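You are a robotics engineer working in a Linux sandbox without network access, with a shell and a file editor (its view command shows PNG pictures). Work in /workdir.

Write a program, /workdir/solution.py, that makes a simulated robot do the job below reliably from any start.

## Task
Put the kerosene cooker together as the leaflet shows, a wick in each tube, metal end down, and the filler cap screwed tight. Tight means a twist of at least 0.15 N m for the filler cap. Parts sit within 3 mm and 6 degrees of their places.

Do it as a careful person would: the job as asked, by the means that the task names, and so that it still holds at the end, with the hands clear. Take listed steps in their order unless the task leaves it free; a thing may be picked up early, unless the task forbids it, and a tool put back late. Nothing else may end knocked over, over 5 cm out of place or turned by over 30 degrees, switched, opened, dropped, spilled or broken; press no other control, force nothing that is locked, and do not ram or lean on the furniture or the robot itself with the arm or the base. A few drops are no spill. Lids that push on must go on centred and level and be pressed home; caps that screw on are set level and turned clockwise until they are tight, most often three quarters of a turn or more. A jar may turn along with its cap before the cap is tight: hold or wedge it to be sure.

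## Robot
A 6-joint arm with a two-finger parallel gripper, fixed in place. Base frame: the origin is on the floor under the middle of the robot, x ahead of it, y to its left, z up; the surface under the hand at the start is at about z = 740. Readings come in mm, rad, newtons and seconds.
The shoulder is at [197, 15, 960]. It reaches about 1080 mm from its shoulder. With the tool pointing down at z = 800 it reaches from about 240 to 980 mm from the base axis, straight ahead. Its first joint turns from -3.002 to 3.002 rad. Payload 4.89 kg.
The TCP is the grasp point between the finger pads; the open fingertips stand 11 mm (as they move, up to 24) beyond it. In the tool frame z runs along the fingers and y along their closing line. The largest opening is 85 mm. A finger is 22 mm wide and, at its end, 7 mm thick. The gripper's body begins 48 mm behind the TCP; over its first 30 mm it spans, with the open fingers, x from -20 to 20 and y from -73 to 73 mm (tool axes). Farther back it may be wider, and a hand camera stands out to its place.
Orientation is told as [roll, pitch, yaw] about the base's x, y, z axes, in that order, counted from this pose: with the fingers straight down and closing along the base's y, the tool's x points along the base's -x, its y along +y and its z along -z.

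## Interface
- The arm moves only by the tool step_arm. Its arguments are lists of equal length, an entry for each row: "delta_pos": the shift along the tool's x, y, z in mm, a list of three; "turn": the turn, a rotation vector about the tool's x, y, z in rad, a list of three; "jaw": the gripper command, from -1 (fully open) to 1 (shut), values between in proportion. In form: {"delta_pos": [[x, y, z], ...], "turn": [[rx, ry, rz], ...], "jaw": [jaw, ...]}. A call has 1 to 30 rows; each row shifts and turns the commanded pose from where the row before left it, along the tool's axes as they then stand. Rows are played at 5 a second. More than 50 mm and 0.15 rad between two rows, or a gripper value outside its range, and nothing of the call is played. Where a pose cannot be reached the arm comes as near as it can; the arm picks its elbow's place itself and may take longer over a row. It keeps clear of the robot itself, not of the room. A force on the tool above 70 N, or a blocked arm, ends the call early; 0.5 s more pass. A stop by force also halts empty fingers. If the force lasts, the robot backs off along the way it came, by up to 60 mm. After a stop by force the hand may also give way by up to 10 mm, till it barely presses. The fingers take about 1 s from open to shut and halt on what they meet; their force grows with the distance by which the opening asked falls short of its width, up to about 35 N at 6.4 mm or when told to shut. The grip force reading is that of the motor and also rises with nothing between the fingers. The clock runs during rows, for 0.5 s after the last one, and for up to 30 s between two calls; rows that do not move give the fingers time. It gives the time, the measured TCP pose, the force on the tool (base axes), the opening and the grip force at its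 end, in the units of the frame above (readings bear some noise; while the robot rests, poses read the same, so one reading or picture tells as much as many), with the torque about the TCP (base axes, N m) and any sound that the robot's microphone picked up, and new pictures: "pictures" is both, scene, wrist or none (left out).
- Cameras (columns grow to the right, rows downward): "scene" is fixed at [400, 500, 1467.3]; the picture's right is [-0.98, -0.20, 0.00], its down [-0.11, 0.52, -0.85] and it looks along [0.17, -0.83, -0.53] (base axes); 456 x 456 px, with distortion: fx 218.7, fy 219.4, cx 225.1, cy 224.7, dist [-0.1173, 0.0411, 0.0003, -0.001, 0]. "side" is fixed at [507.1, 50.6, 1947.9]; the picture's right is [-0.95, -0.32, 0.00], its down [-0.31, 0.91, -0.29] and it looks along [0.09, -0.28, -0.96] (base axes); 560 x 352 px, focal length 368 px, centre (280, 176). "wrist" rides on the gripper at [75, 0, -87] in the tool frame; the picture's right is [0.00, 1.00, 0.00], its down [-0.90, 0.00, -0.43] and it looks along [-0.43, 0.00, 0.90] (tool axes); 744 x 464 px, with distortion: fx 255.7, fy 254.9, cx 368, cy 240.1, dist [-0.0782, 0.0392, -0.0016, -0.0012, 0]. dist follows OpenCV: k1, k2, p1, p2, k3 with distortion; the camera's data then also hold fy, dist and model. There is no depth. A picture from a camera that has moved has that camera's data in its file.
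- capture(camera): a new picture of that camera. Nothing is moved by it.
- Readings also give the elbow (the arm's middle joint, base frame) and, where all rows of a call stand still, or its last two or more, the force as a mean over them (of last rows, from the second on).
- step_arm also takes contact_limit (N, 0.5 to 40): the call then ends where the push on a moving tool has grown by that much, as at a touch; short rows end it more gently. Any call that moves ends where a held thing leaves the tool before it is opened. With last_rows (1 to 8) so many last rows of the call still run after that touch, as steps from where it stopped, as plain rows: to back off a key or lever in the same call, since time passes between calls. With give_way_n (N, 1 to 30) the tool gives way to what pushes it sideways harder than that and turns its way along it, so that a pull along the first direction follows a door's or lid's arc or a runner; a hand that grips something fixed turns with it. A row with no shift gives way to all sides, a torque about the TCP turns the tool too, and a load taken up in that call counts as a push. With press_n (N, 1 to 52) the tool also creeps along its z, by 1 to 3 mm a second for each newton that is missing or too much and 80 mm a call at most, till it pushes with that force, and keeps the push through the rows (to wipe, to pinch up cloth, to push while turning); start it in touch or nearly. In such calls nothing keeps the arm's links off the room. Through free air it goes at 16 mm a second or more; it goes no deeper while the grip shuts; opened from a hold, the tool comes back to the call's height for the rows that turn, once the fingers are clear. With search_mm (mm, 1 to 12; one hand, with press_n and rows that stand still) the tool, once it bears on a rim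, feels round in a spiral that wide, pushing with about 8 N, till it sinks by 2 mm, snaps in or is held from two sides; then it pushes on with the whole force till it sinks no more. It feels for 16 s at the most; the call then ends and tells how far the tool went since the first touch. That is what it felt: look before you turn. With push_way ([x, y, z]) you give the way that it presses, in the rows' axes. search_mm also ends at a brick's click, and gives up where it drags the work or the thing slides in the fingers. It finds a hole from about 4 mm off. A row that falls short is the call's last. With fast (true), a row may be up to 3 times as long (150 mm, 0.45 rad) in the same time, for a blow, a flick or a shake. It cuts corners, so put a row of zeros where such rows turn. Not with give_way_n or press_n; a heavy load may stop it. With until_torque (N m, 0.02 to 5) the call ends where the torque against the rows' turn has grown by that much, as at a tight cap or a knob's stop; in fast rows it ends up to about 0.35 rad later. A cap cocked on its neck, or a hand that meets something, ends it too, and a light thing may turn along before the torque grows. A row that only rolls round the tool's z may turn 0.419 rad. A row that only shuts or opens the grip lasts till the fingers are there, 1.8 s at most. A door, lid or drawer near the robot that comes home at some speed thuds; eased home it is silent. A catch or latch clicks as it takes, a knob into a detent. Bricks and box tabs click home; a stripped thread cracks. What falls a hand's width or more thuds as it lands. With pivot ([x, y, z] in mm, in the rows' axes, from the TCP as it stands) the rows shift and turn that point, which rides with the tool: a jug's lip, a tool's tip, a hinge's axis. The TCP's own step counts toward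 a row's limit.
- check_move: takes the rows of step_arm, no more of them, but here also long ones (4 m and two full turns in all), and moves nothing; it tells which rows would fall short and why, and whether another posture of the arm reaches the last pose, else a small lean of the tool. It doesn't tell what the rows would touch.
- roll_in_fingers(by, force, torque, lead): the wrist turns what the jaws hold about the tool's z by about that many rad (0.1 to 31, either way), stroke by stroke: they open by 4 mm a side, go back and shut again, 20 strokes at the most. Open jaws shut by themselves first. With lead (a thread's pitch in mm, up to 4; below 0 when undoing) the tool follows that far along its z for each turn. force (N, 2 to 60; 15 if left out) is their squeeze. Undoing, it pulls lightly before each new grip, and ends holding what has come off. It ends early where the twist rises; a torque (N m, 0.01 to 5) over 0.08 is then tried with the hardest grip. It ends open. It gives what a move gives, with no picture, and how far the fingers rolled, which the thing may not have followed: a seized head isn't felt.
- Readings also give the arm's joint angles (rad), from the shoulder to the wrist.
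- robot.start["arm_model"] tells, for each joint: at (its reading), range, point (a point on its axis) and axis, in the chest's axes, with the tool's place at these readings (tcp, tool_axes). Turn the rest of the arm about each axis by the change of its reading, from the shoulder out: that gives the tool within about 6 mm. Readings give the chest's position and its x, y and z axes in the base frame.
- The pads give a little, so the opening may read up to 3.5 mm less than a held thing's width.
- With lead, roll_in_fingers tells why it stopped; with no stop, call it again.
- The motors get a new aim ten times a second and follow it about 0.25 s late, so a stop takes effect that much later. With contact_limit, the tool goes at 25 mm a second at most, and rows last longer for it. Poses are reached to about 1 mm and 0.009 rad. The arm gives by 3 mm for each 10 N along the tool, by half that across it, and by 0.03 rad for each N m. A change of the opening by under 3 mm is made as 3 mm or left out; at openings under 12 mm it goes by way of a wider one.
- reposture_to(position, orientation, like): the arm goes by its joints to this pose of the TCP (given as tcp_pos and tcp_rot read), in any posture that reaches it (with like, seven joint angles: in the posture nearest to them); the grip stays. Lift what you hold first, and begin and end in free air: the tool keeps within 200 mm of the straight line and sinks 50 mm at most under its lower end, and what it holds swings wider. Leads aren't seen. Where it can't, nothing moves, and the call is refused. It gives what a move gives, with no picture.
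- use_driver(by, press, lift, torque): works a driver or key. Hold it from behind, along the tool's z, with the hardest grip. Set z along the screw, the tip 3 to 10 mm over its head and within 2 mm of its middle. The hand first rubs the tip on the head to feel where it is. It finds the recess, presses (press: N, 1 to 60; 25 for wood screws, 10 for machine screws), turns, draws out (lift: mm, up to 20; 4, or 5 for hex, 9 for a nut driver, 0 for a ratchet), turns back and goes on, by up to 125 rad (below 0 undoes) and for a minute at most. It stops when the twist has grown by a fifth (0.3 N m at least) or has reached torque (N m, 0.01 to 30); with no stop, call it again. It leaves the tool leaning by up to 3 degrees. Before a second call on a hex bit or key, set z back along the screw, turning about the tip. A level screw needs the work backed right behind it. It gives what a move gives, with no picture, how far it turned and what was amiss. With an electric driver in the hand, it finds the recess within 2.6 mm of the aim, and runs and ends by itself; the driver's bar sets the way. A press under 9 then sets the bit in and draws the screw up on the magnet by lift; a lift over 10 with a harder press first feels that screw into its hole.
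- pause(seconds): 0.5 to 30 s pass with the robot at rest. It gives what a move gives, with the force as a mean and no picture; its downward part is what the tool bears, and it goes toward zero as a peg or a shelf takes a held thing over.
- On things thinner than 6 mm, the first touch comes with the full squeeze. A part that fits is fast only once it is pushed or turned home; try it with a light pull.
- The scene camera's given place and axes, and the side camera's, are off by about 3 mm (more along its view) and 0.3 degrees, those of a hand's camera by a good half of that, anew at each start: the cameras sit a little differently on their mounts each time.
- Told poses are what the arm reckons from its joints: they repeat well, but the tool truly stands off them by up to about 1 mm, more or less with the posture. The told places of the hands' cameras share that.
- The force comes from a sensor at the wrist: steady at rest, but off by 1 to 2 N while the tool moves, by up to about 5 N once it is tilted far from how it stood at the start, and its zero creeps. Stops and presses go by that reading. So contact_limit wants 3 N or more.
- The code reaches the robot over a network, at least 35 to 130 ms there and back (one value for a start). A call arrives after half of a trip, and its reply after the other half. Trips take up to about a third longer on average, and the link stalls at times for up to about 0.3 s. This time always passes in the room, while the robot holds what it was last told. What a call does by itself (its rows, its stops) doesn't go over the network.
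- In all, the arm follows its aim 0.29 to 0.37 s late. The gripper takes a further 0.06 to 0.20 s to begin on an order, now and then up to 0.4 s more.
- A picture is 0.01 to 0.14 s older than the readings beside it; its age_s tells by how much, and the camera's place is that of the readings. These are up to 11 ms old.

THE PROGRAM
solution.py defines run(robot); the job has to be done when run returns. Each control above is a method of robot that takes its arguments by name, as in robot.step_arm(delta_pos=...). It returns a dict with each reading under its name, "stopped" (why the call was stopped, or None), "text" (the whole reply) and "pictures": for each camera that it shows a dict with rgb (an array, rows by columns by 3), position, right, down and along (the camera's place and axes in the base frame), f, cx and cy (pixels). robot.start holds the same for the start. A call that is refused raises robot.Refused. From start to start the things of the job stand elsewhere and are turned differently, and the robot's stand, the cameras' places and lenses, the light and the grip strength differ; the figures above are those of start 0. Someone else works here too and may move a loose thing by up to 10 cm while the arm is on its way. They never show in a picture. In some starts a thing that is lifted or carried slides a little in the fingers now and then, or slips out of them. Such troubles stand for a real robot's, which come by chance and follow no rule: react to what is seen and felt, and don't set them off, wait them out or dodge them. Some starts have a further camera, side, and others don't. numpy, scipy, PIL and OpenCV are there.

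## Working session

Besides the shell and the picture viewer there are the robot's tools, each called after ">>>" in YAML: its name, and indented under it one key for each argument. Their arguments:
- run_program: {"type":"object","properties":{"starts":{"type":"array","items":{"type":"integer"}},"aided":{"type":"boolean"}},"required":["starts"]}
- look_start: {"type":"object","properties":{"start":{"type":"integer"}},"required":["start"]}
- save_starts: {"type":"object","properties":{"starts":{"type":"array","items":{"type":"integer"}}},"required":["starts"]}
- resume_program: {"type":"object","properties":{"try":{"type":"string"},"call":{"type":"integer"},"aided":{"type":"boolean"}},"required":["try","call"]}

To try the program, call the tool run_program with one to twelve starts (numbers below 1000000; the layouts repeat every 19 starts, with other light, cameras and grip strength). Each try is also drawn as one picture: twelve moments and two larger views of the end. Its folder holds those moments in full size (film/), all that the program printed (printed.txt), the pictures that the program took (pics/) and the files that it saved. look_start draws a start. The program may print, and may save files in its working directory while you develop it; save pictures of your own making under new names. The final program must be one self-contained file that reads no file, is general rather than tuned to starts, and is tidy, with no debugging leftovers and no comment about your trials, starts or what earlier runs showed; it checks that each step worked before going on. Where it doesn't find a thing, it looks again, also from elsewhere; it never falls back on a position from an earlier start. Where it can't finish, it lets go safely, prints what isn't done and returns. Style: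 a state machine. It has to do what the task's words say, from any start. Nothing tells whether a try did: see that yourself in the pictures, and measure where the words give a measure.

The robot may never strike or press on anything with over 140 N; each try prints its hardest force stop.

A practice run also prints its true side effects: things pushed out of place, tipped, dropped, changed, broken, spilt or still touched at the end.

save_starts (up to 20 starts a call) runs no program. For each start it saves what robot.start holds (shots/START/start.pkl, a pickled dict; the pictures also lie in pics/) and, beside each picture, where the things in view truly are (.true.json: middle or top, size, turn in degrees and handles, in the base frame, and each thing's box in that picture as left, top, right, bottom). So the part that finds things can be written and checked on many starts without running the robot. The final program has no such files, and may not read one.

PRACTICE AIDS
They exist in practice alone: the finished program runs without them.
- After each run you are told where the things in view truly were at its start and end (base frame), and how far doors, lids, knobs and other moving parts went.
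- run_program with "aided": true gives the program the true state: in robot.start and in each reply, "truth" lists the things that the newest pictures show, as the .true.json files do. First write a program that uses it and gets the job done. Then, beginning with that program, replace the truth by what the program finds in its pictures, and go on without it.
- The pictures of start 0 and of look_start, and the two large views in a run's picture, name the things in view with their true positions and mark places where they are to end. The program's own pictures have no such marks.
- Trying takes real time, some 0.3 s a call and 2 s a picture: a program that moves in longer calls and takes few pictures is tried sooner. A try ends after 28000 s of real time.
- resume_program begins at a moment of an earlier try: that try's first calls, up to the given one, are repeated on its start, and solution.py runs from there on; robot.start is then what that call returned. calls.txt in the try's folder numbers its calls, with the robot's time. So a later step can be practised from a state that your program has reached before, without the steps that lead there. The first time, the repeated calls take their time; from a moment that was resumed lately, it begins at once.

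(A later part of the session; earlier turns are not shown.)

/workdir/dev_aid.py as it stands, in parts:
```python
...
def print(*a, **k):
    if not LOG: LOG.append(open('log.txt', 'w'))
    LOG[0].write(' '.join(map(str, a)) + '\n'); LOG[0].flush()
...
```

>>> run_program:
  starts: [208,209,210,211,212,213,214,215]

```text
start 208: the program ran to its end; ended at 867 s after 387 calls; force stops 0; side effects: none; picture: runs/030_start208/film.png
truly, at the start (base frame, mm): stove tank middle [772.0, -267.0, 791.0], turned -32.0 degrees; stove wick middle [772.0, 8.0, 777.0], turned -137.0 degrees; stove wick middle [747.0, -15.0, 777.0], turned -137.0 degrees; stove wick middle [722.0, -38.0, 777.0], turned -137.0 degrees; inner burner sleeve middle [564.0, -393.0, 782.0], turned 101.0 degrees; outer burner sleeve middle [486.0, -296.0, 780.0], turned -146.0 degrees; heat shield middle [378.0, -489.0, 785.0], turned 105.0 degrees; stove leg middle [942.0, 184.0, 828.0], turned -135.0 degrees; stove leg middle [910.0, 152.0, 828.0], turned -135.0 degrees; stove leg middle [878.0, 120.0, 828.0], turned -135.0 degrees; top ring middle [1033.0, -15.0, 749.0], turned 122.0 degrees; pot grate middle [665.0, -584.0, 754.0], turned -172.0 degrees; fuel strainer middle [662.0, -103.0, 754.0], turned 176.0 degrees; filler cap middle [549.0, -196.0, 748.0], turned 124.0 degrees
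truly, at the end (base frame, mm): stove tank middle [772.0, -267.0, 791.0], turned -32.0 degrees; stove wick middle [741.0, -248.0, 826.0], turned -152.0 degrees; stove wick middle [740.0, -284.0, 826.0], turned 148.0 degrees; stove wick middle [770.0, -303.0, 826.0], turned -162.0 degrees; inner burner sleeve middle [772.0, -267.0, 877.0], turned 118.0 degrees; outer burner sleeve middle [772.0, -267.0, 875.0], turned -128.0 degrees; heat shield middle [771.0, -268.0, 880.0], turned 154.0 degrees; stove leg middle [671.0, -264.0, 875.0], turned -162.0 degrees; stove leg middle [825.0, -182.0, 875.0], turned 98.0 degrees; stove leg middle [819.0, -356.0, 875.0], turned 168.0 degrees; top ring middle [772.0, -267.0, 949.0], turned 88.0 degrees; pot grate middle [772.0, -268.0, 951.0], turned -77.0 degrees; fuel strainer middle [719.0, -350.0, 828.0], turned 163.0 degrees; filler cap middle [720.0, -350.0, 839.0], turned 118.0 degrees; leaflet middle [1119.0, -318.0, 873.0], turned -136.0 degrees; wick holder middle [785.0, 20.0, 753.0], turned -137.0 degrees
Setback: the outer sleeve was not where it was seen.
The cooker is put together and its filler cap is tight.

start 209: the program ran to its end; ended at 787 s after 357 calls; force stops 0; side effects: none; picture: runs/030_start209/film.png
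truly, at the start (base frame, mm): stove tank middle [735.0, -373.0, 791.0], turned -133.0 degrees; stove wick middle [745.0, -87.0, 777.0], turned -144.0 degrees; stove wick middle [717.0, -107.0, 777.0], turned -144.0 degrees; stove wick middle [690.0, -127.0, 777.0], turned -144.0 degrees; stove wick middle [662.0, -147.0, 777.0], turned -144.0 degrees; inner burner sleeve middle [578.0, -515.0, 782.0], turned -128.0 degrees; outer burner sleeve middle [466.0, -413.0, 780.0], turned -131.0 degrees; heat shield middle [322.0, -577.0, 785.0], turned -172.0 degrees; stove leg middle [908.0, 68.0, 828.0], turned -140.0 degrees; stove leg middle [874.0, 39.0, 828.0], turned -140.0 degrees; stove leg middle [840.0, 9.0, 828.0], turned -140.0 degrees; top ring middle [997.0, -140.0, 749.0], turned -58.0 degrees; pot grate middle [456.0, -762.0, 754.0], turned 16.0 degrees; fuel strainer middle [661.0, -218.0, 754.0], turned 153.0 degrees; filler cap middle [579.0, -275.0, 748.0], turned -91.0 degrees
truly, at the end (base frame, mm): stove tank middle [735.0, -373.0, 791.0], turned -133.0 degrees; stove wick middle [700.0, -365.0, 826.0], turned 77.0 degrees; stove wick middle [725.0, -338.0, 826.0], turned 167.0 degrees; stove wick middle [711.0, -399.0, 826.0], turned 167.0 degrees; inner burner sleeve middle [735.0, -373.0, 877.0], turned -116.0 degrees; outer burner sleeve middle [735.0, -373.0, 875.0], turned -113.0 degrees; heat shield middle [734.0, -373.0, 880.0], turned -137.0 degrees; stove leg middle [639.0, -401.0, 875.0], turned -144.0 degrees; stove leg middle [758.0, -275.0, 875.0], turned 108.0 degrees; stove leg middle [808.0, -441.0, 875.0], turned -103.0 degrees; top ring middle [734.0, -373.0, 949.0], turned -133.0 degrees; pot grate middle [734.0, -373.0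, 951.0], turned 92.0 degrees; fuel strainer middle [663.0, -306.0, 828.0], turned 166.0 degrees; filler cap middle [663.0, -306.0, 839.0], turned -111.0 degrees; wick holder middle [731.0, -97.0, 753.0], turned -144.0 degrees
The cooker is put together and its filler cap is tight.

start 210: the program ran to its end; ended at 819 s after 388 calls; force stops 0; side effects: none; picture: runs/030_start210/film.png
truly, at the start (base frame, mm): stove tank middle [683.0, -399.0, 791.0], turned 136.0 degrees; stove wick middle [631.0, -106.0, 777.0], turned -135.0 degrees; stove wick middle [607.0, -130.0, 777.0], turned -135.0 degrees; stove wick middle [583.0, -154.0, 777.0], turned -135.0 degrees; stove wick middle [559.0, -178.0, 777.0], turned -135.0 degrees; stove wick middle [535.0, -202.0, 777.0], turned -135.0 degrees; stove wick middle [511.0, -226.0, 777.0], turned -135.0 degrees; inner burner sleeve middle [465.0, -500.0, 782.0], turned -110.0 degrees; outer burner sleeve middle [397.0, -411.0, 780.0], turned -134.0 degrees; heat shield middle [312.0, -556.0, 785.0], turned 68.0 degrees; stove leg middle [836.0, 74.0, 828.0], turned -139.0 degrees; stove leg middle [803.0, 44.0, 828.0], turned -139.0 degrees; stove leg middle [769.0, 15.0, 828.0], turned -139.0 degrees; top ring middle [934.0, -99.0, 749.0], turned 36.0 degrees; pot grate middle [441.0, -735.0, 754.0], turned -70.0 degrees; fuel strainer middle [284.0, -423.0, 754.0], turned 46.0 degrees
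truly, at the end (base frame, mm): stove tank middle [683.0, -399.0, 791.0], turned 136.0 degrees; stove wick middle [657.0, -374.0, 826.0], turned -64.0 degrees; stove wick middle [649.0, -409.0, 826.0], turned 136.0 degrees; stove wick middle [674.0, -434.0, 826.0], turned -164.0 degrees; inner burner sleeve middle [683.0, -399.0, 877.0], turned -95.0 degrees; outer burner sleeve middle [682.0, -399.0, 875.0], turned -105.0 degrees; heat shield middle [683.0, -399.0, 880.0], turned 102.0 degrees; stove leg middle [655.0, -303.0, 875.0], turned 176.0 degrees; stove leg middle [613.0, -471.0, 875.0], turned -134.0 degrees; stove leg middle [780.0, -423.0, 875.0], turned 157.0 degrees; top ring middle [682.0, -398.0, 949.0], turned 16.0 degrees; pot grate middle [682.0, -399.0, 951.0], turned 1.0 degrees; fuel strainer middle [751.0, -328.0, 828.0], turned 37.0 degrees; filler cap middle [751.0, -329.0, 839.0], turned -39.0 degrees; leaflet middle [1056.0, -435.0, 873.0], turned -149.0 degrees; wick holder middle [571.0, -166.0, 753.0], turned -135.0 degrees
The cooker is put together and its filler cap is tight.

start 211: the program ran to its end; ended at 880 s after 395 calls; force stops 0; side effects: none; picture: runs/030_start211/film.png
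truly, at the start (base frame, mm): stove tank middle [777.0, -333.0, 791.0], turned -141.0 degrees; stove wick middle [738.0, -123.0, 777.0], turned -133.0 degrees; stove wick middle [715.0, -148.0, 777.0], turned -133.0 degrees; inner burner sleeve middle [721.0, -555.0, 782.0], turned 45.0 degrees; outer burner sleeve middle [496.0, -416.0, 780.0], turned 1.0 degrees; heat shield middle [340.0, -562.0, 785.0], turned -15.0 degrees; stove leg middle [979.0, 129.0, 828.0], turned -143.0 degrees; stove leg middle [943.0, 102.0, 828.0], turned -143.0 degrees; stove leg middle [907.0, 74.0, 828.0], turned -143.0 degrees; top ring middle [993.0, -111.0, 749.0], turned -136.0 degrees; pot grate middle [604.0, -661.0, 754.0], turned 127.0 degrees; fuel strainer middle [582.0, -272.0, 754.0], turned -93.0 degrees; filler cap middle [634.0, -225.0, 748.0], turned -15.0 degrees
truly, at the end (base frame, mm): stove tank middle [777.0, -333.0, 791.0], turned -141.0 degrees; stove wick middle [772.0, -297.0, 826.0], turned 159.0 degrees; stove wick middle [783.0, -369.0, 826.0], turned -151.0 degrees; inner burner sleeve middle [776.0, -333.0, 878.0], turned 65.0 degrees; outer burner sleeve middle [777.0, -333.0, 875.0], turned 18.0 degrees; heat shield middle [776.0, -333.0, 880.0], turned 22.0 degrees; stove leg middle [678.0, -349.0, 875.0], turned -151.0 degrees; stove leg middle [812.0, -239.0, 875.0], turned 120.0 degrees; stove leg middle [840.0, -410.0, 875.0], turned 160.0 degrees; top ring middle [776.0, -332.0, 949.0], turned -141.0 degrees; pot grate middle [775.0, -332.0, 951.0], turned 175.0 degrees; fuel strainer middle [715.0, -257.0, 828.0], turned -88.0 degrees; filler cap middle [715.0, -257.0, 839.0], turned -32.0 degrees; wick holder middle [773.0, -86.0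, 753.0], turned -133.0 degrees
Setback: the fingers missed the grate.
The cooker is put together and its filler cap is tight.

start 212: the program ran to its end; ended at 888 s after 415 calls; force stops 0; side effects: none; picture: runs/030_start212/film.png
truly, at the start (base frame, mm): stove tank middle [679.0, -218.0, 791.0], turned -137.0 degrees; stove wick middle [655.0, 21.0, 777.0], turned -144.0 degrees; stove wick middle [627.0, 1.0, 777.0], turned -144.0 degrees; stove wick middle [600.0, -18.0, 777.0], turned -144.0 degrees; stove wick middle [572.0, -38.0, 777.0], turned -144.0 degrees; stove wick middle [544.0, -58.0, 777.0], turned -144.0 degrees; inner burner sleeve middle [609.0, -421.0, 782.0], turned 33.0 degrees; outer burner sleeve middle [433.0, -298.0, 780.0], turned -139.0 degrees; heat shield middle [258.0, -437.0, 785.0], turned -135.0 degrees; stove leg middle [867.0, 216.0, 828.0], turned -147.0 degrees; stove leg middle [830.0, 191.0, 828.0], turned -147.0 degrees; stove leg middle [792.0, 166.0, 828.0], turned -147.0 degrees; top ring middle [945.0, 28.0, 749.0], turned 48.0 degrees; pot grate middle [452.0, -555.0, 754.0], turned -6.0 degrees; fuel strainer middle [551.0, -386.0, 754.0], turned 146.0 degrees; filler cap middle [878.0, -181.0, 748.0], turned 106.0 degrees
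truly, at the end (base frame, mm): stove tank middle [679.0, -218.0, 791.0], turned -137.0 degrees; stove wick middle [644.0, -209.0, 826.0], turned 114.0 degrees; stove wick middle [671.0, -184.0, 826.0], turned -177.0 degrees; stove wick middle [653.0, -243.0, 826.0], turned 173.0 degrees; inner burner sleeve middle [678.0, -219.0, 877.0], turned 56.0 degrees; outer burner sleeve middle [679.0, -218.0, 875.0], turned -116.0 degrees; heat shield middle [679.0, -219.0, 880.0], turned -80.0 degrees; stove leg middle [581.0, -242.0, 875.0], turned -156.0 degrees; stove leg middle [707.0, -122.0, 875.0], turned 114.0 degrees; stove leg middle [747.0, -291.0, 875.0], turned -177.0 degrees; top ring middle [679.0, -219.0, 949.0], turned -16.0 degrees; pot grate middle [678.0, -219.0, 952.0], turned 89.0 degrees; fuel strainer middle [611.0, -147.0, 828.0], turned 161.0 degrees; filler cap middle [611.0, -147.0, 839.0], turned 89.0 degrees; wick holder middle [613.0, -9.0, 753.0], turned -144.0 degrees; leaflet middle [1020.0, -372.0, 873.0], turned -137.0 degrees
Setback: the filler cap could not be found.
The cooker is put together and its filler cap is tight.

start 213: the program ran to its end; ended at 896 s after 401 calls; force stops 0; side effects: none; picture: runs/030_start213/film.png
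truly, at the start (base frame, mm): stove tank middle [782.0, -273.0, 791.0], turned -152.0 degrees; stove wick middle [865.0, 114.0, 777.0], turned -128.0 degrees; stove wick middle [844.0, 88.0, 777.0], turned -128.0 degrees; stove wick middle [823.0, 61.0, 777.0], turned -128.0 degrees; stove wick middle [802.0, 34.0, 777.0], turned -128.0 degrees; stove wick middle [780.0, 8.0, 777.0], turned -128.0 degrees; stove wick middle [759.0, -19.0, 777.0], turned -128.0 degrees; inner burner sleeve middle [553.0, -206.0, 782.0], turned -46.0 degrees; outer burner sleeve middle [485.0, -305.0, 780.0], turned -126.0 degrees; heat shield middle [425.0, -482.0, 785.0], turned 81.0 degrees; stove leg middle [1014.0, 179.0, 828.0], turned -150.0 degrees; stove leg middle [975.0, 156.0, 828.0], turned -150.0 degrees; stove leg middle [936.0, 133.0, 828.0], turned -150.0 degrees; top ring middle [1062.0, -36.0, 749.0], turned -129.0 degrees; pot grate middle [595.0, -622.0, 754.0], turned -152.0 degrees; fuel strainer middle [599.0, -136.0, 754.0], turned 26.0 degrees
truly, at the end (base frame, mm): stove tank middle [782.0, -273.0, 791.0], turned -152.0 degrees; stove wick middle [752.0, -253.0, 826.0], turned -72.0 degrees; stove wick middle [751.0, -290.0, 826.0], turned 148.0 degrees; stove wick middle [784.0, -238.0, 826.0], turned 147.0 degrees; inner burner sleeve middle [782.0, -273.0, 877.0], turned -48.0 degrees; outer burner sleeve middle [782.0, -274.0, 875.0], turned -96.0 degrees; heat shield middle [782.0, -274.0, 880.0], turned 120.0 degrees; stove leg middle [683.0, -269.0, 875.0], turned -172.0 degrees; stove leg middle [836.0, -188.0, 875.0], turned 108.0 degrees; stove leg middle [829.0, -363.0, 875.0], turned 168.0 degrees; top ring middle [781.0, -273.0,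 949.0], turned -153.0 degrees; pot grate middle [782.0, -274.0, 952.0], turned -107.0 degrees; fuel strainer middle [737.0, -186.0, 828.0], turned -13.0 degrees; filler cap middle [737.0, -186.0, 839.0], turned -100.0 degrees; leaflet middle [1155.0, -330.0, 873.0], turned -126.0 degrees
Setback: the top ring is hard to reach.
Setback: the top ring is hard to reach.
The cooker is put together and its filler cap is tight.

start 214: the program ran to its end; ended at 833 s after 391 calls; force stops 0; side effects: none; picture: runs/030_start214/film.png
truly, at the start (base frame, mm): stove tank middle [710.0, -202.0, 791.0], turned -139.0 degrees; stove wick middle [769.0, 107.0, 777.0], turned -132.0 degrees; stove wick middle [746.0, 82.0, 777.0], turned -132.0 degrees; stove wick middle [723.0, 57.0, 777.0], turned -132.0 degrees; stove wick middle [700.0, 32.0, 777.0], turned -132.0 degrees; stove wick middle [677.0, 7.0, 777.0], turned -132.0 degrees; stove wick middle [655.0, -18.0, 777.0], turned -132.0 degrees; inner burner sleeve middle [603.0, -395.0, 782.0], turned -91.0 degrees; outer burner sleeve middle [425.0, -183.0, 780.0], turned -94.0 degrees; heat shield middle [324.0, -411.0, 785.0], turned 173.0 degrees; stove leg middle [929.0, 269.0, 828.0], turned -150.0 degrees; stove leg middle [890.0, 247.0, 828.0], turned -150.0 degrees; stove leg middle [851.0, 224.0, 828.0], turned -150.0 degrees; top ring middle [957.0, 18.0, 749.0], turned -52.0 degrees; pot grate middle [501.0, -560.0, 754.0], turned -73.0 degrees; fuel strainer middle [618.0, -61.0, 754.0], turned -74.0 degrees
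truly, at the end (base frame, mm): stove tank middle [710.0, -202.0, 791.0], turned -139.0 degrees; stove wick middle [676.0, -191.0, 826.0], turned 121.0 degrees; stove wick middle [683.0, -226.0, 826.0], turned 161.0 degrees; stove wick middle [703.0, -166.0, 826.0], turned 151.0 degrees; inner burner sleeve middle [709.0, -202.0, 878.0], turned -68.0 degrees; outer burner sleeve middle [711.0, -201.0, 875.0], turned -82.0 degrees; heat shield middle [710.0, -202.0, 880.0], turned -146.0 degrees; stove leg middle [612.0, -221.0, 875.0], turned -169.0 degrees; stove leg middle [743.0, -107.0, 875.0], turned 112.0 degrees; stove leg middle [776.0, -277.0, 875.0], turned -179.0 degrees; top ring middle [710.0, -201.0, 949.0], turned -19.0 degrees; pot grate middle [710.0, -201.0, 951.0], turned -4.0 degrees; fuel strainer middle [645.0, -128.0, 828.0], turned -5.0 degrees; filler cap middle [646.0, -128.0, 839.0], turned -133.0 degrees; leaflet middle [1041.0, -316.0, 873.0], turned -127.0 degrees; wick holder middle [712.0, 44.0, 753.0], turned -132.0 degrees
The cooker is put together and its filler cap is tight.

start 215: the program ran to its end; ended at 889 s after 400 calls; force stops 0; side effects: none; picture: runs/030_start215/film.png
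truly, at the start (base frame, mm): stove tank middle [780.0, -209.0, 791.0], turned 48.0 degrees; stove wick middle [774.0, 111.0, 777.0], turned -132.0 degrees; stove wick middle [706.0, 35.0, 777.0], turned -132.0 degrees; stove wick middle [683.0, 10.0, 777.0], turned -132.0 degrees; stove wick middle [661.0, -15.0, 777.0], turned -132.0 degrees; inner burner sleeve middle [672.0, -398.0, 782.0], turned -110.0 degrees; outer burner sleeve middle [513.0, -251.0, 780.0], turned -135.0 degrees; heat shield middle [370.0, -401.0, 785.0], turned -141.0 degrees; stove leg middle [962.0, 277.0, 828.0], turned -136.0 degrees; stove leg middle [930.0, 246.0, 828.0], turned -136.0 degrees; stove leg middle [897.0, 214.0, 828.0], turned -136.0 degrees; top ring middle [992.0, 7.0, 749.0], turned -114.0 degrees; pot grate middle [546.0, -551.0, 754.0], turned 178.0 degrees; fuel strainer middle [610.0, -109.0, 754.0], turned 13.0 degrees; filler cap middle [395.0, -266.0, 748.0], turned 81.0 degrees; wick holder middle [718.0, 48.0, 753.0], turned -132.0 degrees
truly, at the end (base frame, mm): stove tank middle [780.0, -209.0, 791.0], turned 48.0 degrees; stove wick middle [744.0, -202.0, 826.0], turned 127.0 degrees; stove wick middle [769.0, -175.0, 826.0], turned 158.0 degrees; stove wick middle [756.0, -236.0, 826.0], turned 168.0 degrees; inner burner sleeve middle [780.0, -210.0, 877.0], turned -92.0 degrees; outer burner sleeve middle [781.0, -209.0, 875.0], turned -117.0 degrees; heat shield middle [780.0, -209.0, 880.0], turned -101.0 degrees; stove leg middle [705.0, -142.0, 875.0], turned -162.0 degrees; stove leg middle [759.0, -307.0, 875.0], turned -93.0 degrees; stove leg middle [875.0, -178.0, 875.0], turned -172.0 degrees; top ring middle [780.0, -210.0, 949.0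], turned 168.0 degrees; pot grate middle [780.0, -209.0, 952.0], turned -87.0 degrees; fuel strainer middle [852.0, -274.0, 828.0], turned -1.0 degrees; filler cap middle [853.0, -275.0, 839.0], turned 165.0 degrees; leaflet middle [1137.0, -273.0, 873.0], turned -125.0 degrees; wick holder middle [718.0, 48.0, 753.0], turned -132.0 degrees
Setback: the heat shield was not where it was seen.
The cooker is put together and its filler cap is tight.
```

```bash
cd /workdir && md5sum solution.py && wc -l solution.py && cat t_six.py && ls runs 2>/dev/null | tail; ls
```

```text
9c5b42996f49627ffa953a83872ca91e  solution.py
1849 solution.py
# for each unaided try: the program's own picture right after the sixth wick went in
import sys, glob, json, cv2, numpy as np
ims = []
for d in sorted(p for k in sys.argv[1:] for p in glob.glob(f'/workdir/runs/{k}_*')):
    roll = max(int(l.split()[0]) for l in open(d + '/calls.txt') if 'roll_in' in l)
    P = []
    for f in sorted(glob.glob(d + '/pics/*_wrist.json'), key=lambda f: int(f.split('/')[-1].split('_')[0])):
        j = json.load(open(f)); down, along = np.array(j['down']), np.array(j['along'])
        x, z = -0.9 * down - 0.43 * along, -0.43 * down + 0.9 * along
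        P.append((int(f.split('/')[-1].split('_')[0]), f[:-4] + 'png', np.array(j['position']) - 75 * x + 87 * z))
    tank = P[-1][2][:2]
    low = [p for p in P if p[0] > roll + 4]
    k = next(i for i, p in enumerate(low) if i >= 18 and np.linalg.norm(p[2][:2] - tank) > 130 and p[2][1] < tank[1] and p[2][2] < 960)
    im = cv2.imread(low[k - 1][1])[90:410, 180:560]
    im = (255 * (im / 255) ** 0.8).astype(np.uint8)
    cv2.putText(im, d.split('/')[-1] + ' #%d' % low[k - 1][0], (4, 14), 0, 0.5, (0, 255, 0))
    ims.append(im)
while len(ims) % 4: ims.append(ims[0] * 0)
cv2.imwrite('/tmp/a.png', np.vstack([np.hstack(ims[i:i + 4]) for i in range(0, len(ims), 4)]))
029_start206
029_start207
030_start208
030_start209
030_start210
030_start211
030_start212
030_start213
030_start214
030_start215
build.sh
build_v.sh
crop.py
dev.py
dev_aid.py
dev_aid_v1.py
dev_drop.py
dev_exp.py
dev_far.py
dev_hook.py
dev_ring.py
dev_seat.py
e1.py
e2.py
e3.py
e4.py
e5.py
e6.py
e7.py
ed.py
ex1.py
final.sh
kin.py
layouts.pkl
layouts.py
leaf.py
lg.sh
lib0.py
lib1.py
m_rest.py
m_tank.py
meas.py
mont.py
off.py
pics
rec.py
runs
rv.py
sh.sh
shots
slides.py
solution.py
src
src_v1
src_v2
src_v3
src_v4
src_v5
src_v6
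src_v7
src_v8
src_v9
start0
survey.py
survey.txt
t_all.sh
t_chk.py
t_ends.py
t_ends2.py
t_find.py
t_fing.py
t_fl.py
t_fp.py
t_fp2.py
t_gap.py
t_hold.py
t_ins.py
t_ins2.py
t_insp.py
t_insp2.py
t_mem.py
t_moved.py
t_mv.py
t_nov.py
t_noway.py
t_pin.py
t_pin2.py
t_plan.py
t_plan2.py
t_plan3.py
t_q.py
t_ret.py
t_rim2.py
t_rims.py
t_short.py
t_six.py
t_sl.py
t_slide.py
t_slide2.py
t_steel.py
t_sum.py
t_syn.py
t_tk.py
t_tq.py
t_tum.py
t_tum2.py
t_tum3.py
t_turn.py
t_v.py
t_wk.py
t_x.py
v_tmp.py
vis.py
```

>>> run_program:
  starts: [216,217,218,219,220,221,222,223]

```text
start 216: the program ran to its end; ended at 977 s after 462 calls; force stops 0; side effects: none; picture: runs/031_start216/film.png
truly, at the start (base frame, mm): stove tank middle [803.0, -184.0, 791.0], turned 47.0 degrees; stove wick middle [646.0, -22.0, 777.0], turned -137.0 degrees; inner burner sleeve middle [607.0, -332.0, 782.0], turned 159.0 degrees; outer burner sleeve middle [453.0, -264.0, 780.0], turned -48.0 degrees; heat shield middle [294.0, -510.0, 785.0], turned -105.0 degrees; stove leg middle [930.0, 192.0, 828.0], turned -151.0 degrees; stove leg middle [891.0, 170.0, 828.0], turned -151.0 degrees; stove leg middle [852.0, 148.0, 828.0], turned -151.0 degrees; top ring middle [1048.0, -12.0, 749.0], turned -142.0 degrees; pot grate middle [706.0, -500.0, 754.0], turned 98.0 degrees; fuel strainer middle [619.0, -138.0, 754.0], turned 1.0 degrees; filler cap middle [588.0, -215.0, 748.0], turned -144.0 degrees
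truly, at the end (base frame, mm): stove tank middle [803.0, -185.0, 791.0], turned 47.0 degrees; stove wick middle [768.0, -177.0, 826.0], turned 127.0 degrees; stove wick middle [792.0, -150.0, 826.0], turned 167.0 degrees; stove wick middle [778.0, -212.0, 826.0], turned 157.0 degrees; inner burner sleeve middle [802.0, -185.0, 877.0], turned 176.0 degrees; outer burner sleeve middle [802.0, -185.0, 875.0], turned -29.0 degrees; heat shield middle [802.0, -185.0, 880.0], turned -57.0 degrees; stove leg middle [729.0, -117.0, 875.0], turned -173.0 degrees; stove leg middle [781.0, -282.0, 875.0], turned -103.0 degrees; stove leg middle [898.0, -155.0, 875.0], turned 179.0 degrees; top ring middle [803.0, -186.0, 949.0], turned 168.0 degrees; pot grate middle [802.0, -186.0, 951.0], turned -177.0 degrees; fuel strainer middle [874.0, -250.0, 828.0], turned 4.0 degrees; filler cap middle [875.0, -251.0, 839.0], turned -139.0 degrees; wick holder middle [709.0, 36.0, 753.0], turned -137.0 degrees; leaflet middle [1146.0, -316.0, 873.0], turned -135.0 degrees
Setback: the filler cap could not be found.
Setback: the filler cap was not where it was seen.
Setback: the top ring slipped out.
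Setback: the top ring did not go in.
Setback: the grate slipped out.
The cooker is put together and its filler cap is tight.

start 217: the program ran to its end; ended at 796 s after 374 calls; force stops 0; side effects: none; picture: runs/031_start217/film.png
truly, at the start (base frame, mm): stove tank middle [839.0, -223.0, 791.0], turned 148.0 degrees; stove wick middle [783.0, 41.0, 777.0], turned -129.0 degrees; stove wick middle [762.0, 15.0, 777.0], turned -129.0 degrees; stove wick middle [740.0, -11.0, 777.0], turned -129.0 degrees; stove wick middle [718.0, -37.0, 777.0], turned -129.0 degrees; stove wick middle [697.0, -64.0, 777.0], turned -129.0 degrees; inner burner sleeve middle [614.0, -304.0, 782.0], turned -39.0 degrees; outer burner sleeve middle [514.0, -354.0, 780.0], turned -45.0 degrees; heat shield middle [411.0, -461.0, 785.0], turned -115.0 degrees; stove leg middle [950.0, 182.0, 828.0], turned -136.0 degrees; stove leg middle [918.0, 150.0, 828.0], turned -136.0 degrees; stove leg middle [886.0, 119.0, 828.0], turned -136.0 degrees; top ring middle [1077.0, 12.0, 749.0], turned 166.0 degrees; pot grate middle [612.0, -626.0, 754.0], turned -4.0 degrees; fuel strainer middle [661.0, -117.0, 754.0], turned -44.0 degrees; filler cap middle [625.0, -177.0, 748.0], turned -43.0 degrees
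truly, at the end (base frame, mm): stove tank middle [839.0, -223.0, 791.0], turned 148.0 degrees; stove wick middle [809.0, -204.0, 826.0], turned -70.0 degrees; stove wick middle [838.0, -260.0, 826.0], turned -138.0 degrees; inner burner sleeve middle [839.0, -224.0, 877.0], turned -35.0 degrees; outer burner sleeve middle [839.0, -224.0, 875.0], turned -16.0 degrees; heat shield middle [839.0, -224.0, 880.0], turned -76.0 degrees; stove leg middle [792.0, -135.0, 875.0], turned 177.0 degrees; stove leg middle [786.0, -308.0, 875.0], turned -122.0 degrees; stove leg middle [939.0, -226.0, 875.0], turned -152.0 degrees; top ring middle [838.0, -224.0, 949.0], turned 148.0 degrees; pot grate middle [839.0, -225.0, 951.0], turned 103.0 degrees; fuel strainer middle [891.0, -141.0, 828.0], turned -91.0 degrees; filler cap middle [891.0, -140.0, 839.0], turned -5.0 degrees; wick holder middle [751.0, 2.0, 753.0], turned -129.0 degrees; leaflet middle [1175.0, -324.0, 873.0], turned -143.0 degrees
Setback: the top ring is hard to reach.
The cooker is put together and its filler cap is tight.

start 218: the program ran to its end; ended at 817 s after 378 calls; force stops 0; side effects: none; picture: runs/031_start218/film.png
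truly, at the start (base frame, mm): stove tank middle [669.0, -283.0, 791.0], turned -132.0 degrees; stove wick middle [616.0, -59.0, 777.0], turned -136.0 degrees; stove wick middle [591.0, -83.0, 777.0], turned -136.0 degrees; stove wick middle [567.0, -107.0, 777.0], turned -136.0 degrees; inner burner sleeve middle [521.0, -489.0, 782.0], turned -51.0 degrees; outer burner sleeve middle [378.0, -383.0, 780.0], turned -163.0 degrees; heat shield middle [246.0, -523.0, 785.0], turned -18.0 degrees; stove leg middle [822.0, 148.0, 828.0], turned -130.0 degrees; stove leg middle [793.0, 114.0, 828.0], turned -130.0 degrees; stove leg middle [764.0, 79.0, 828.0], turned -130.0 degrees; top ring middle [912.0, -103.0, 749.0], turned -36.0 degrees; pot grate middle [605.0, -662.0, 754.0], turned 38.0 degrees; fuel strainer middle [482.0, -348.0, 754.0], turned -145.0 degrees; filler cap middle [463.0, -213.0, 748.0], turned -163.0 degrees
truly, at the end (base frame, mm): stove tank middle [669.0, -283.0, 791.0], turned -132.0 degrees; stove wick middle [659.0, -248.0, 826.0], turned 170.0 degrees; stove wick middle [646.0, -309.0, 826.0], turned 158.0 degrees; inner burner sleeve middle [669.0, -283.0, 877.0], turned -23.0 degrees; outer burner sleeve middle [670.0, -282.0, 875.0], turned -135.0 degrees; heat shield middle [669.0, -282.0, 880.0], turned 29.0 degrees; stove leg middle [574.0, -312.0, 875.0], turned -132.0 degrees; stove leg middle [690.0, -185.0, 875.0], turned 118.0 degrees; stove leg middle [743.0, -349.0, 875.0], turned -173.0 degrees; top ring middle [669.0, -283.0, 949.0], turned -12.0 degrees; pot grate middle [669.0, -282.0, 951.0], turned 93.0 degrees; fuel strainer middle [598.0, -216.0, 828.0], turned -167.0 degrees; filler cap middle [597.0,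 -216.0, 839.0], turned -163.0 degrees; wick holder middle [628.0, -47.0, 753.0], turned -136.0 degrees; leaflet middle [1080.0, -313.0, 873.0], turned -139.0 degrees
Setback: the top ring was not where it was seen.
The cooker is put together and its filler cap is tight.

start 219: the program ran to its end; ended at 790 s after 368 calls; force stops 0; side effects: none; picture: runs/031_start219/film.png
truly, at the start (base frame, mm): stove tank middle [767.0, -389.0, 791.0], turned -129.0 degrees; stove wick middle [805.0, -44.0, 777.0], turned -139.0 degrees; stove wick middle [779.0, -66.0, 777.0], turned -139.0 degrees; stove wick middle [753.0, -88.0, 777.0], turned -139.0 degrees; stove wick middle [728.0, -111.0, 777.0], turned -139.0 degrees; stove wick middle [702.0, -133.0, 777.0], turned -139.0 degrees; stove wick middle [677.0, -155.0, 777.0], turned -139.0 degrees; inner burner sleeve middle [637.0, -551.0, 782.0], turned -125.0 degrees; outer burner sleeve middle [438.0, -462.0, 780.0], turned -11.0 degrees; heat shield middle [324.0, -574.0, 785.0], turned -42.0 degrees; stove leg middle [899.0, 70.0, 828.0], turned -129.0 degrees; stove leg middle [870.0, 35.0, 828.0], turned -129.0 degrees; stove leg middle [842.0, 0.0, 828.0], turned -129.0 degrees; top ring middle [998.0, -126.0, 749.0], turned -44.0 degrees; pot grate middle [517.0, -684.0, 754.0], turned -102.0 degrees; fuel strainer middle [560.0, -420.0, 754.0], turned -138.0 degrees
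truly, at the end (base frame, mm): stove tank middle [767.0, -389.0, 791.0], turned -129.0 degrees; stove wick middle [732.0, -383.0, 826.0], turned 69.0 degrees; stove wick middle [755.0, -355.0, 826.0], turned 161.0 degrees; stove wick middle [745.0, -416.0, 826.0], turned 161.0 degrees; inner burner sleeve middle [768.0, -389.0, 877.0], turned -115.0 degrees; outer burner sleeve middle [767.0, -389.0, 875.0], turned 8.0 degrees; heat shield middle [767.0, -389.0, 880.0], turned -2.0 degrees; stove leg middle [673.0, -424.0, 875.0], turned -120.0 degrees; stove leg middle [783.0, -290.0, 875.0], turned 115.0 degrees; stove leg middle [844.0, -452.0, 875.0], turned 172.0 degrees; top ring middle [766.0, -389.0, 949.0], turned -129.0 degrees; pot grate middle [767.0, -389.0, 952.0], turned 6.0 degrees; fuel strainer middle [691.0, -328.0, 828.0], turned -151.0 degrees; filler cap middle [691.0, -327.0, 839.0], turned 74.0 degrees; leaflet middle [1096.0, -531.0, 873.0], turned -134.0 degrees; wick holder middle [741.0, -100.0, 753.0], turned -139.0 degrees
The cooker is put together and its filler cap is tight.

start 220: the program ran to its end; ended at 811 s after 376 calls; force stops 0; side effects: none; picture: runs/031_start220/film.png
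truly, at the start (base frame, mm): stove tank middle [733.0, -175.0, 791.0], turned 124.0 degrees; stove wick middle [803.0, 167.0, 777.0], turned -136.0 degrees; stove wick middle [779.0, 143.0, 777.0], turned -136.0 degrees; stove wick middle [754.0, 120.0, 777.0], turned -136.0 degrees; inner burner sleeve middle [684.0, -451.0, 782.0], turned -157.0 degrees; outer burner sleeve middle [434.0, -274.0, 780.0], turned -7.0 degrees; heat shield middle [334.0, -455.0, 785.0], turned -163.0 degrees; stove leg middle [925.0, 276.0, 828.0], turned -134.0 degrees; stove leg middle [893.0, 244.0, 828.0], turned -134.0 degrees; stove leg middle [862.0, 212.0, 828.0], turned -134.0 degrees; top ring middle [965.0, 32.0, 749.0], turned -66.0 degrees; pot grate middle [551.0, -588.0, 754.0], turned 11.0 degrees; fuel strainer middle [509.0, -150.0, 754.0], turned -47.0 degrees; filler cap middle [517.0, -393.0, 748.0], turned -84.0 degrees; wick holder middle [742.0, 108.0, 753.0], turned -136.0 degrees
truly, at the end (base frame, mm): stove tank middle [733.0, -175.0, 791.0], turned 124.0 degrees; stove wick middle [697.0, -178.0, 826.0], turned 124.0 degrees; stove wick middle [713.0, -145.0, 826.0], turned 174.0 degrees; stove wick middle [718.0, -208.0, 826.0], turned 174.0 degrees; inner burner sleeve middle [733.0, -175.0, 877.0], turned -132.0 degrees; outer burner sleeve middle [734.0, -175.0, 875.0], turned 28.0 degrees; heat shield middle [733.0, -176.0, 880.0], turned -119.0 degrees; stove leg middle [651.0, -232.0, 875.0], turned -126.0 degrees; stove leg middle [726.0, -75.0, 875.0], turned 134.0 degrees; stove leg middle [824.0, -219.0, 875.0], turned -156.0 degrees; top ring middle [734.0, -176.0, 949.0], turned -116.0 degrees; pot grate middle [734.0, -175.0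, 951.0], turned 79.0 degrees; fuel strainer middle [814.0, -120.0, 828.0], turned -38.0 degrees; filler cap middle [814.0, -120.0, 839.0], turned -74.0 degrees; leaflet middle [1031.0, -310.0, 873.0], turned -140.0 degrees; wick holder middle [742.0, 108.0, 753.0], turned -136.0 degrees
The cooker is put together and its filler cap is tight.

start 221: the program ran to its end; ended at 808 s after 378 calls; force stops 0; side effects: none; picture: runs/031_start221/film.png
truly, at the start (base frame, mm): stove tank middle [753.0, -292.0, 791.0], turned 137.0 degrees; stove wick middle [734.0, -31.0, 777.0], turned -130.0 degrees; stove wick middle [712.0, -57.0, 777.0], turned -130.0 degrees; stove wick middle [690.0, -83.0, 777.0], turned -130.0 degrees; stove wick middle [668.0, -109.0, 777.0], turned -130.0 degrees; stove wick middle [646.0, -135.0, 777.0], turned -130.0 degrees; inner burner sleeve middle [704.0, -512.0, 782.0], turned -163.0 degrees; outer burner sleeve middle [561.0, -407.0, 780.0], turned -137.0 degrees; heat shield middle [373.0, -459.0, 785.0], turned 97.0 degrees; stove leg middle [975.0, 210.0, 828.0], turned -138.0 degrees; stove leg middle [941.0, 179.0, 828.0], turned -138.0 degrees; stove leg middle [908.0, 149.0, 828.0], turned -138.0 degrees; top ring middle [970.0, -60.0, 749.0], turned -131.0 degrees; pot grate middle [498.0, -655.0, 754.0], turned -61.0 degrees; fuel strainer middle [579.0, -201.0, 754.0], turned -133.0 degrees; filler cap middle [497.0, -273.0, 748.0], turned -123.0 degrees
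truly, at the end (base frame, mm): stove tank middle [753.0, -292.0, 791.0], turned 137.0 degrees; stove wick middle [727.0, -267.0, 826.0], turned -73.0 degrees; stove wick middle [718.0, -303.0, 826.0], turned 137.0 degrees; stove wick middle [744.0, -327.0, 826.0], turned -171.0 degrees; inner burner sleeve middle [752.0, -293.0, 877.0], turned -146.0 degrees; outer burner sleeve middle [752.0, -293.0, 875.0], turned -118.0 degrees; heat shield middle [753.0, -292.0, 880.0], turned 124.0 degrees; stove leg middle [724.0, -196.0, 875.0], turned 166.0 degrees; stove leg middle [685.0, -365.0, 875.0], turned -133.0 degrees; stove leg middle [850.0, -315.0, 875.0], turned 156.0 degrees; top ring middle [753.0, -292.0, 949.0], turned -104.0 degrees; pot grate middle [753.0, -292.0, 951.0], turned 2.0 degrees; fuel strainer middle [820.0, -221.0, 828.0], turned -116.0 degrees; filler cap middle [820.0, -221.0, 839.0], turned -81.0 degrees; wick holder middle [701.0, -70.0, 753.0], turned -130.0 degrees; leaflet middle [1146.0, -354.0, 873.0], turned -135.0 degrees
The cooker is put together and its filler cap is tight.

start 222: the program ran to its end; ended at 926 s after 403 calls; force stops 0; side effects: none; picture: runs/031_start222/film.png
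truly, at the start (base frame, mm): stove tank middle [804.0, -291.0, 791.0], turned -130.0 degrees; stove wick middle [857.0, 32.0, 777.0], turned -134.0 degrees; stove wick middle [833.0, 8.0, 777.0], turned -134.0 degrees; stove wick middle [809.0, -16.0, 777.0], turned -134.0 degrees; stove wick middle [785.0, -40.0, 777.0], turned -134.0 degrees; stove wick middle [762.0, -65.0, 777.0], turned -134.0 degrees; stove wick middle [738.0, -89.0, 777.0], turned -134.0 degrees; inner burner sleeve middle [835.0, -580.0, 782.0], turned 98.0 degrees; outer burner sleeve middle [543.0, -392.0, 780.0], turned -120.0 degrees; heat shield middle [412.0, -525.0, 785.0], turned -135.0 degrees; stove leg middle [1018.0, 128.0, 828.0], turned -137.0 degrees; stove leg middle [985.0, 97.0, 828.0], turned -137.0 degrees; stove leg middle [952.0, 67.0, 828.0], turned -137.0 degrees; top ring middle [1050.0, -112.0, 749.0], turned -54.0 degrees; pot grate middle [665.0, -687.0, 754.0], turned -102.0 degrees; fuel strainer middle [705.0, -136.0, 754.0], turned -119.0 degrees
truly, at the end (base frame, mm): stove tank middle [804.0, -291.0, 791.0], turned -130.0 degrees; stove wick middle [792.0, -258.0, 826.0], turned 160.0 degrees; stove wick middle [816.0, -325.0, 826.0], turned -150.0 degrees; inner burner sleeve middle [803.0, -292.0, 877.0], turned 109.0 degrees; outer burner sleeve middle [803.0, -292.0, 875.0], turned -90.0 degrees; heat shield middle [803.0, -291.0, 880.0], turned -106.0 degrees; stove leg middle [710.0, -326.0, 875.0], turned -140.0 degrees; stove leg middle [821.0, -192.0, 875.0], turned 140.0 degrees; stove leg middle [881.0, -356.0, 875.0], turned 170.0 degrees; top ring middle [802.0, -292.0, 949.0], turned -10.0 degrees; pot grate middle [802.0, -292.0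, 952.0], turned 5.0 degrees; fuel strainer middle [728.0, -228.0, 828.0], turned -50.0 degrees; filler cap middle [728.0, -229.0, 839.0], turned 9.0 degrees; wick holder middle [797.0, -28.0, 753.0], turned -134.0 degrees
Setback: the outer sleeve was not where it was seen.
Setback: the top ring is hard to reach.
The cooker is put together and its filler cap is tight.

start 223: the program ran to its end; ended at 794 s after 381 calls; force stops 0; side effects: none; picture: runs/031_start223/film.png
truly, at the start (base frame, mm): stove tank middle [694.0, -201.0, 791.0], turned -133.0 degrees; stove wick middle [774.0, 147.0, 777.0], turned -138.0 degrees; stove wick middle [749.0, 124.0, 777.0], turned -138.0 degrees; stove wick middle [724.0, 102.0, 777.0], turned -138.0 degrees; stove wick middle [699.0, 79.0, 777.0], turned -138.0 degrees; stove wick middle [673.0, 56.0, 777.0], turned -138.0 degrees; stove wick middle [648.0, 33.0, 777.0], turned -138.0 degrees; inner burner sleeve middle [553.0, -389.0, 782.0], turned 44.0 degrees; outer burner sleeve middle [454.0, -342.0, 780.0], turned -141.0 degrees; heat shield middle [354.0, -464.0, 785.0], turned -146.0 degrees; stove leg middle [881.0, 251.0, 828.0], turned -139.0 degrees; stove leg middle [847.0, 221.0, 828.0], turned -139.0 degrees; stove leg middle [813.0, 192.0, 828.0], turned -139.0 degrees; top ring middle [946.0, 26.0, 749.0], turned -118.0 degrees; pot grate middle [672.0, -571.0, 754.0], turned -1.0 degrees; fuel strainer middle [577.0, -75.0, 754.0], turned 125.0 degrees
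truly, at the end (base frame, mm): stove tank middle [693.0, -201.0, 791.0], turned -133.0 degrees; stove wick middle [659.0, -193.0, 826.0], turned 67.0 degrees; stove wick middle [684.0, -167.0, 826.0], turned 167.0 degrees; stove wick middle [669.0, -227.0, 826.0], turned 157.0 degrees; inner burner sleeve middle [693.0, -201.0, 877.0], turned 61.0 degrees; outer burner sleeve middle [694.0, -201.0, 875.0], turned -114.0 degrees; heat shield middle [694.0, -201.0, 880.0], turned -99.0 degrees; stove leg middle [598.0, -230.0, 875.0], turned -153.0 degrees; stove leg middle [715.0, -104.0, 875.0], turned 117.0 degrees; stove leg middle [767.0, -269.0, 875.0], turned -173.0 degrees; top ring middle [694.0, -200.0, 949.0], turned -133.0 degrees; pot grate middle [694.0, -201.0, 951.0], turned 92.0 degrees; fuel strainer middle [622.0, -134.0, 828.0], turned 137.0 degrees; filler cap middle [622.0, -134.0, 839.0], turned -128.0 degrees; wick holder middle [711.0, 90.0, 753.0], turned -138.0 degrees
The cooker is put together and its filler cap is tight.
```

```bash
cd /workdir && python3 t_six.py 030 031 && python3 -c "
import cv2;print(cv2.imread('/tmp/a.png').shape)"; for d in runs/030_* runs/031_*; do echo $d; grep -n roll_in $d/calls.txt | cut -c1-260; done; ls runs/031_start216
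```

```text
(1280, 1520, 3)
runs/030_start208
72:72 218.3 s roll_in_fingers
runs/030_start209
71:71 209.8 s roll_in_fingers
runs/030_start210
76:76 218.3 s roll_in_fingers
runs/030_start211
74:74 208.8 s roll_in_fingers
75:75 263.8 s roll_in_fingers
runs/030_start212
99:99 268.9 s roll_in_fingers
runs/030_start213
73:73 212.9 s roll_in_fingers
runs/030_start214
79:79 225.2 s roll_in_fingers
runs/030_start215
76:76 223.1 s roll_in_fingers
runs/031_start216
118:118 328.8 s roll_in_fingers
runs/031_start217
75:75 206.1 s roll_in_fingers
runs/031_start218
73:73 208.5 s roll_in_fingers
runs/031_start219
69:69 202.0 s roll_in_fingers
runs/031_start220
72:72 215.8 s roll_in_fingers
runs/031_start221
71:71 210.3 s roll_in_fingers
runs/031_start222
66:66 219.4 s roll_in_fingers
runs/031_start223
67:67 202.6 s roll_in_fingers
calls.txt
film
film.png
pics
printed.txt
solution.py
```

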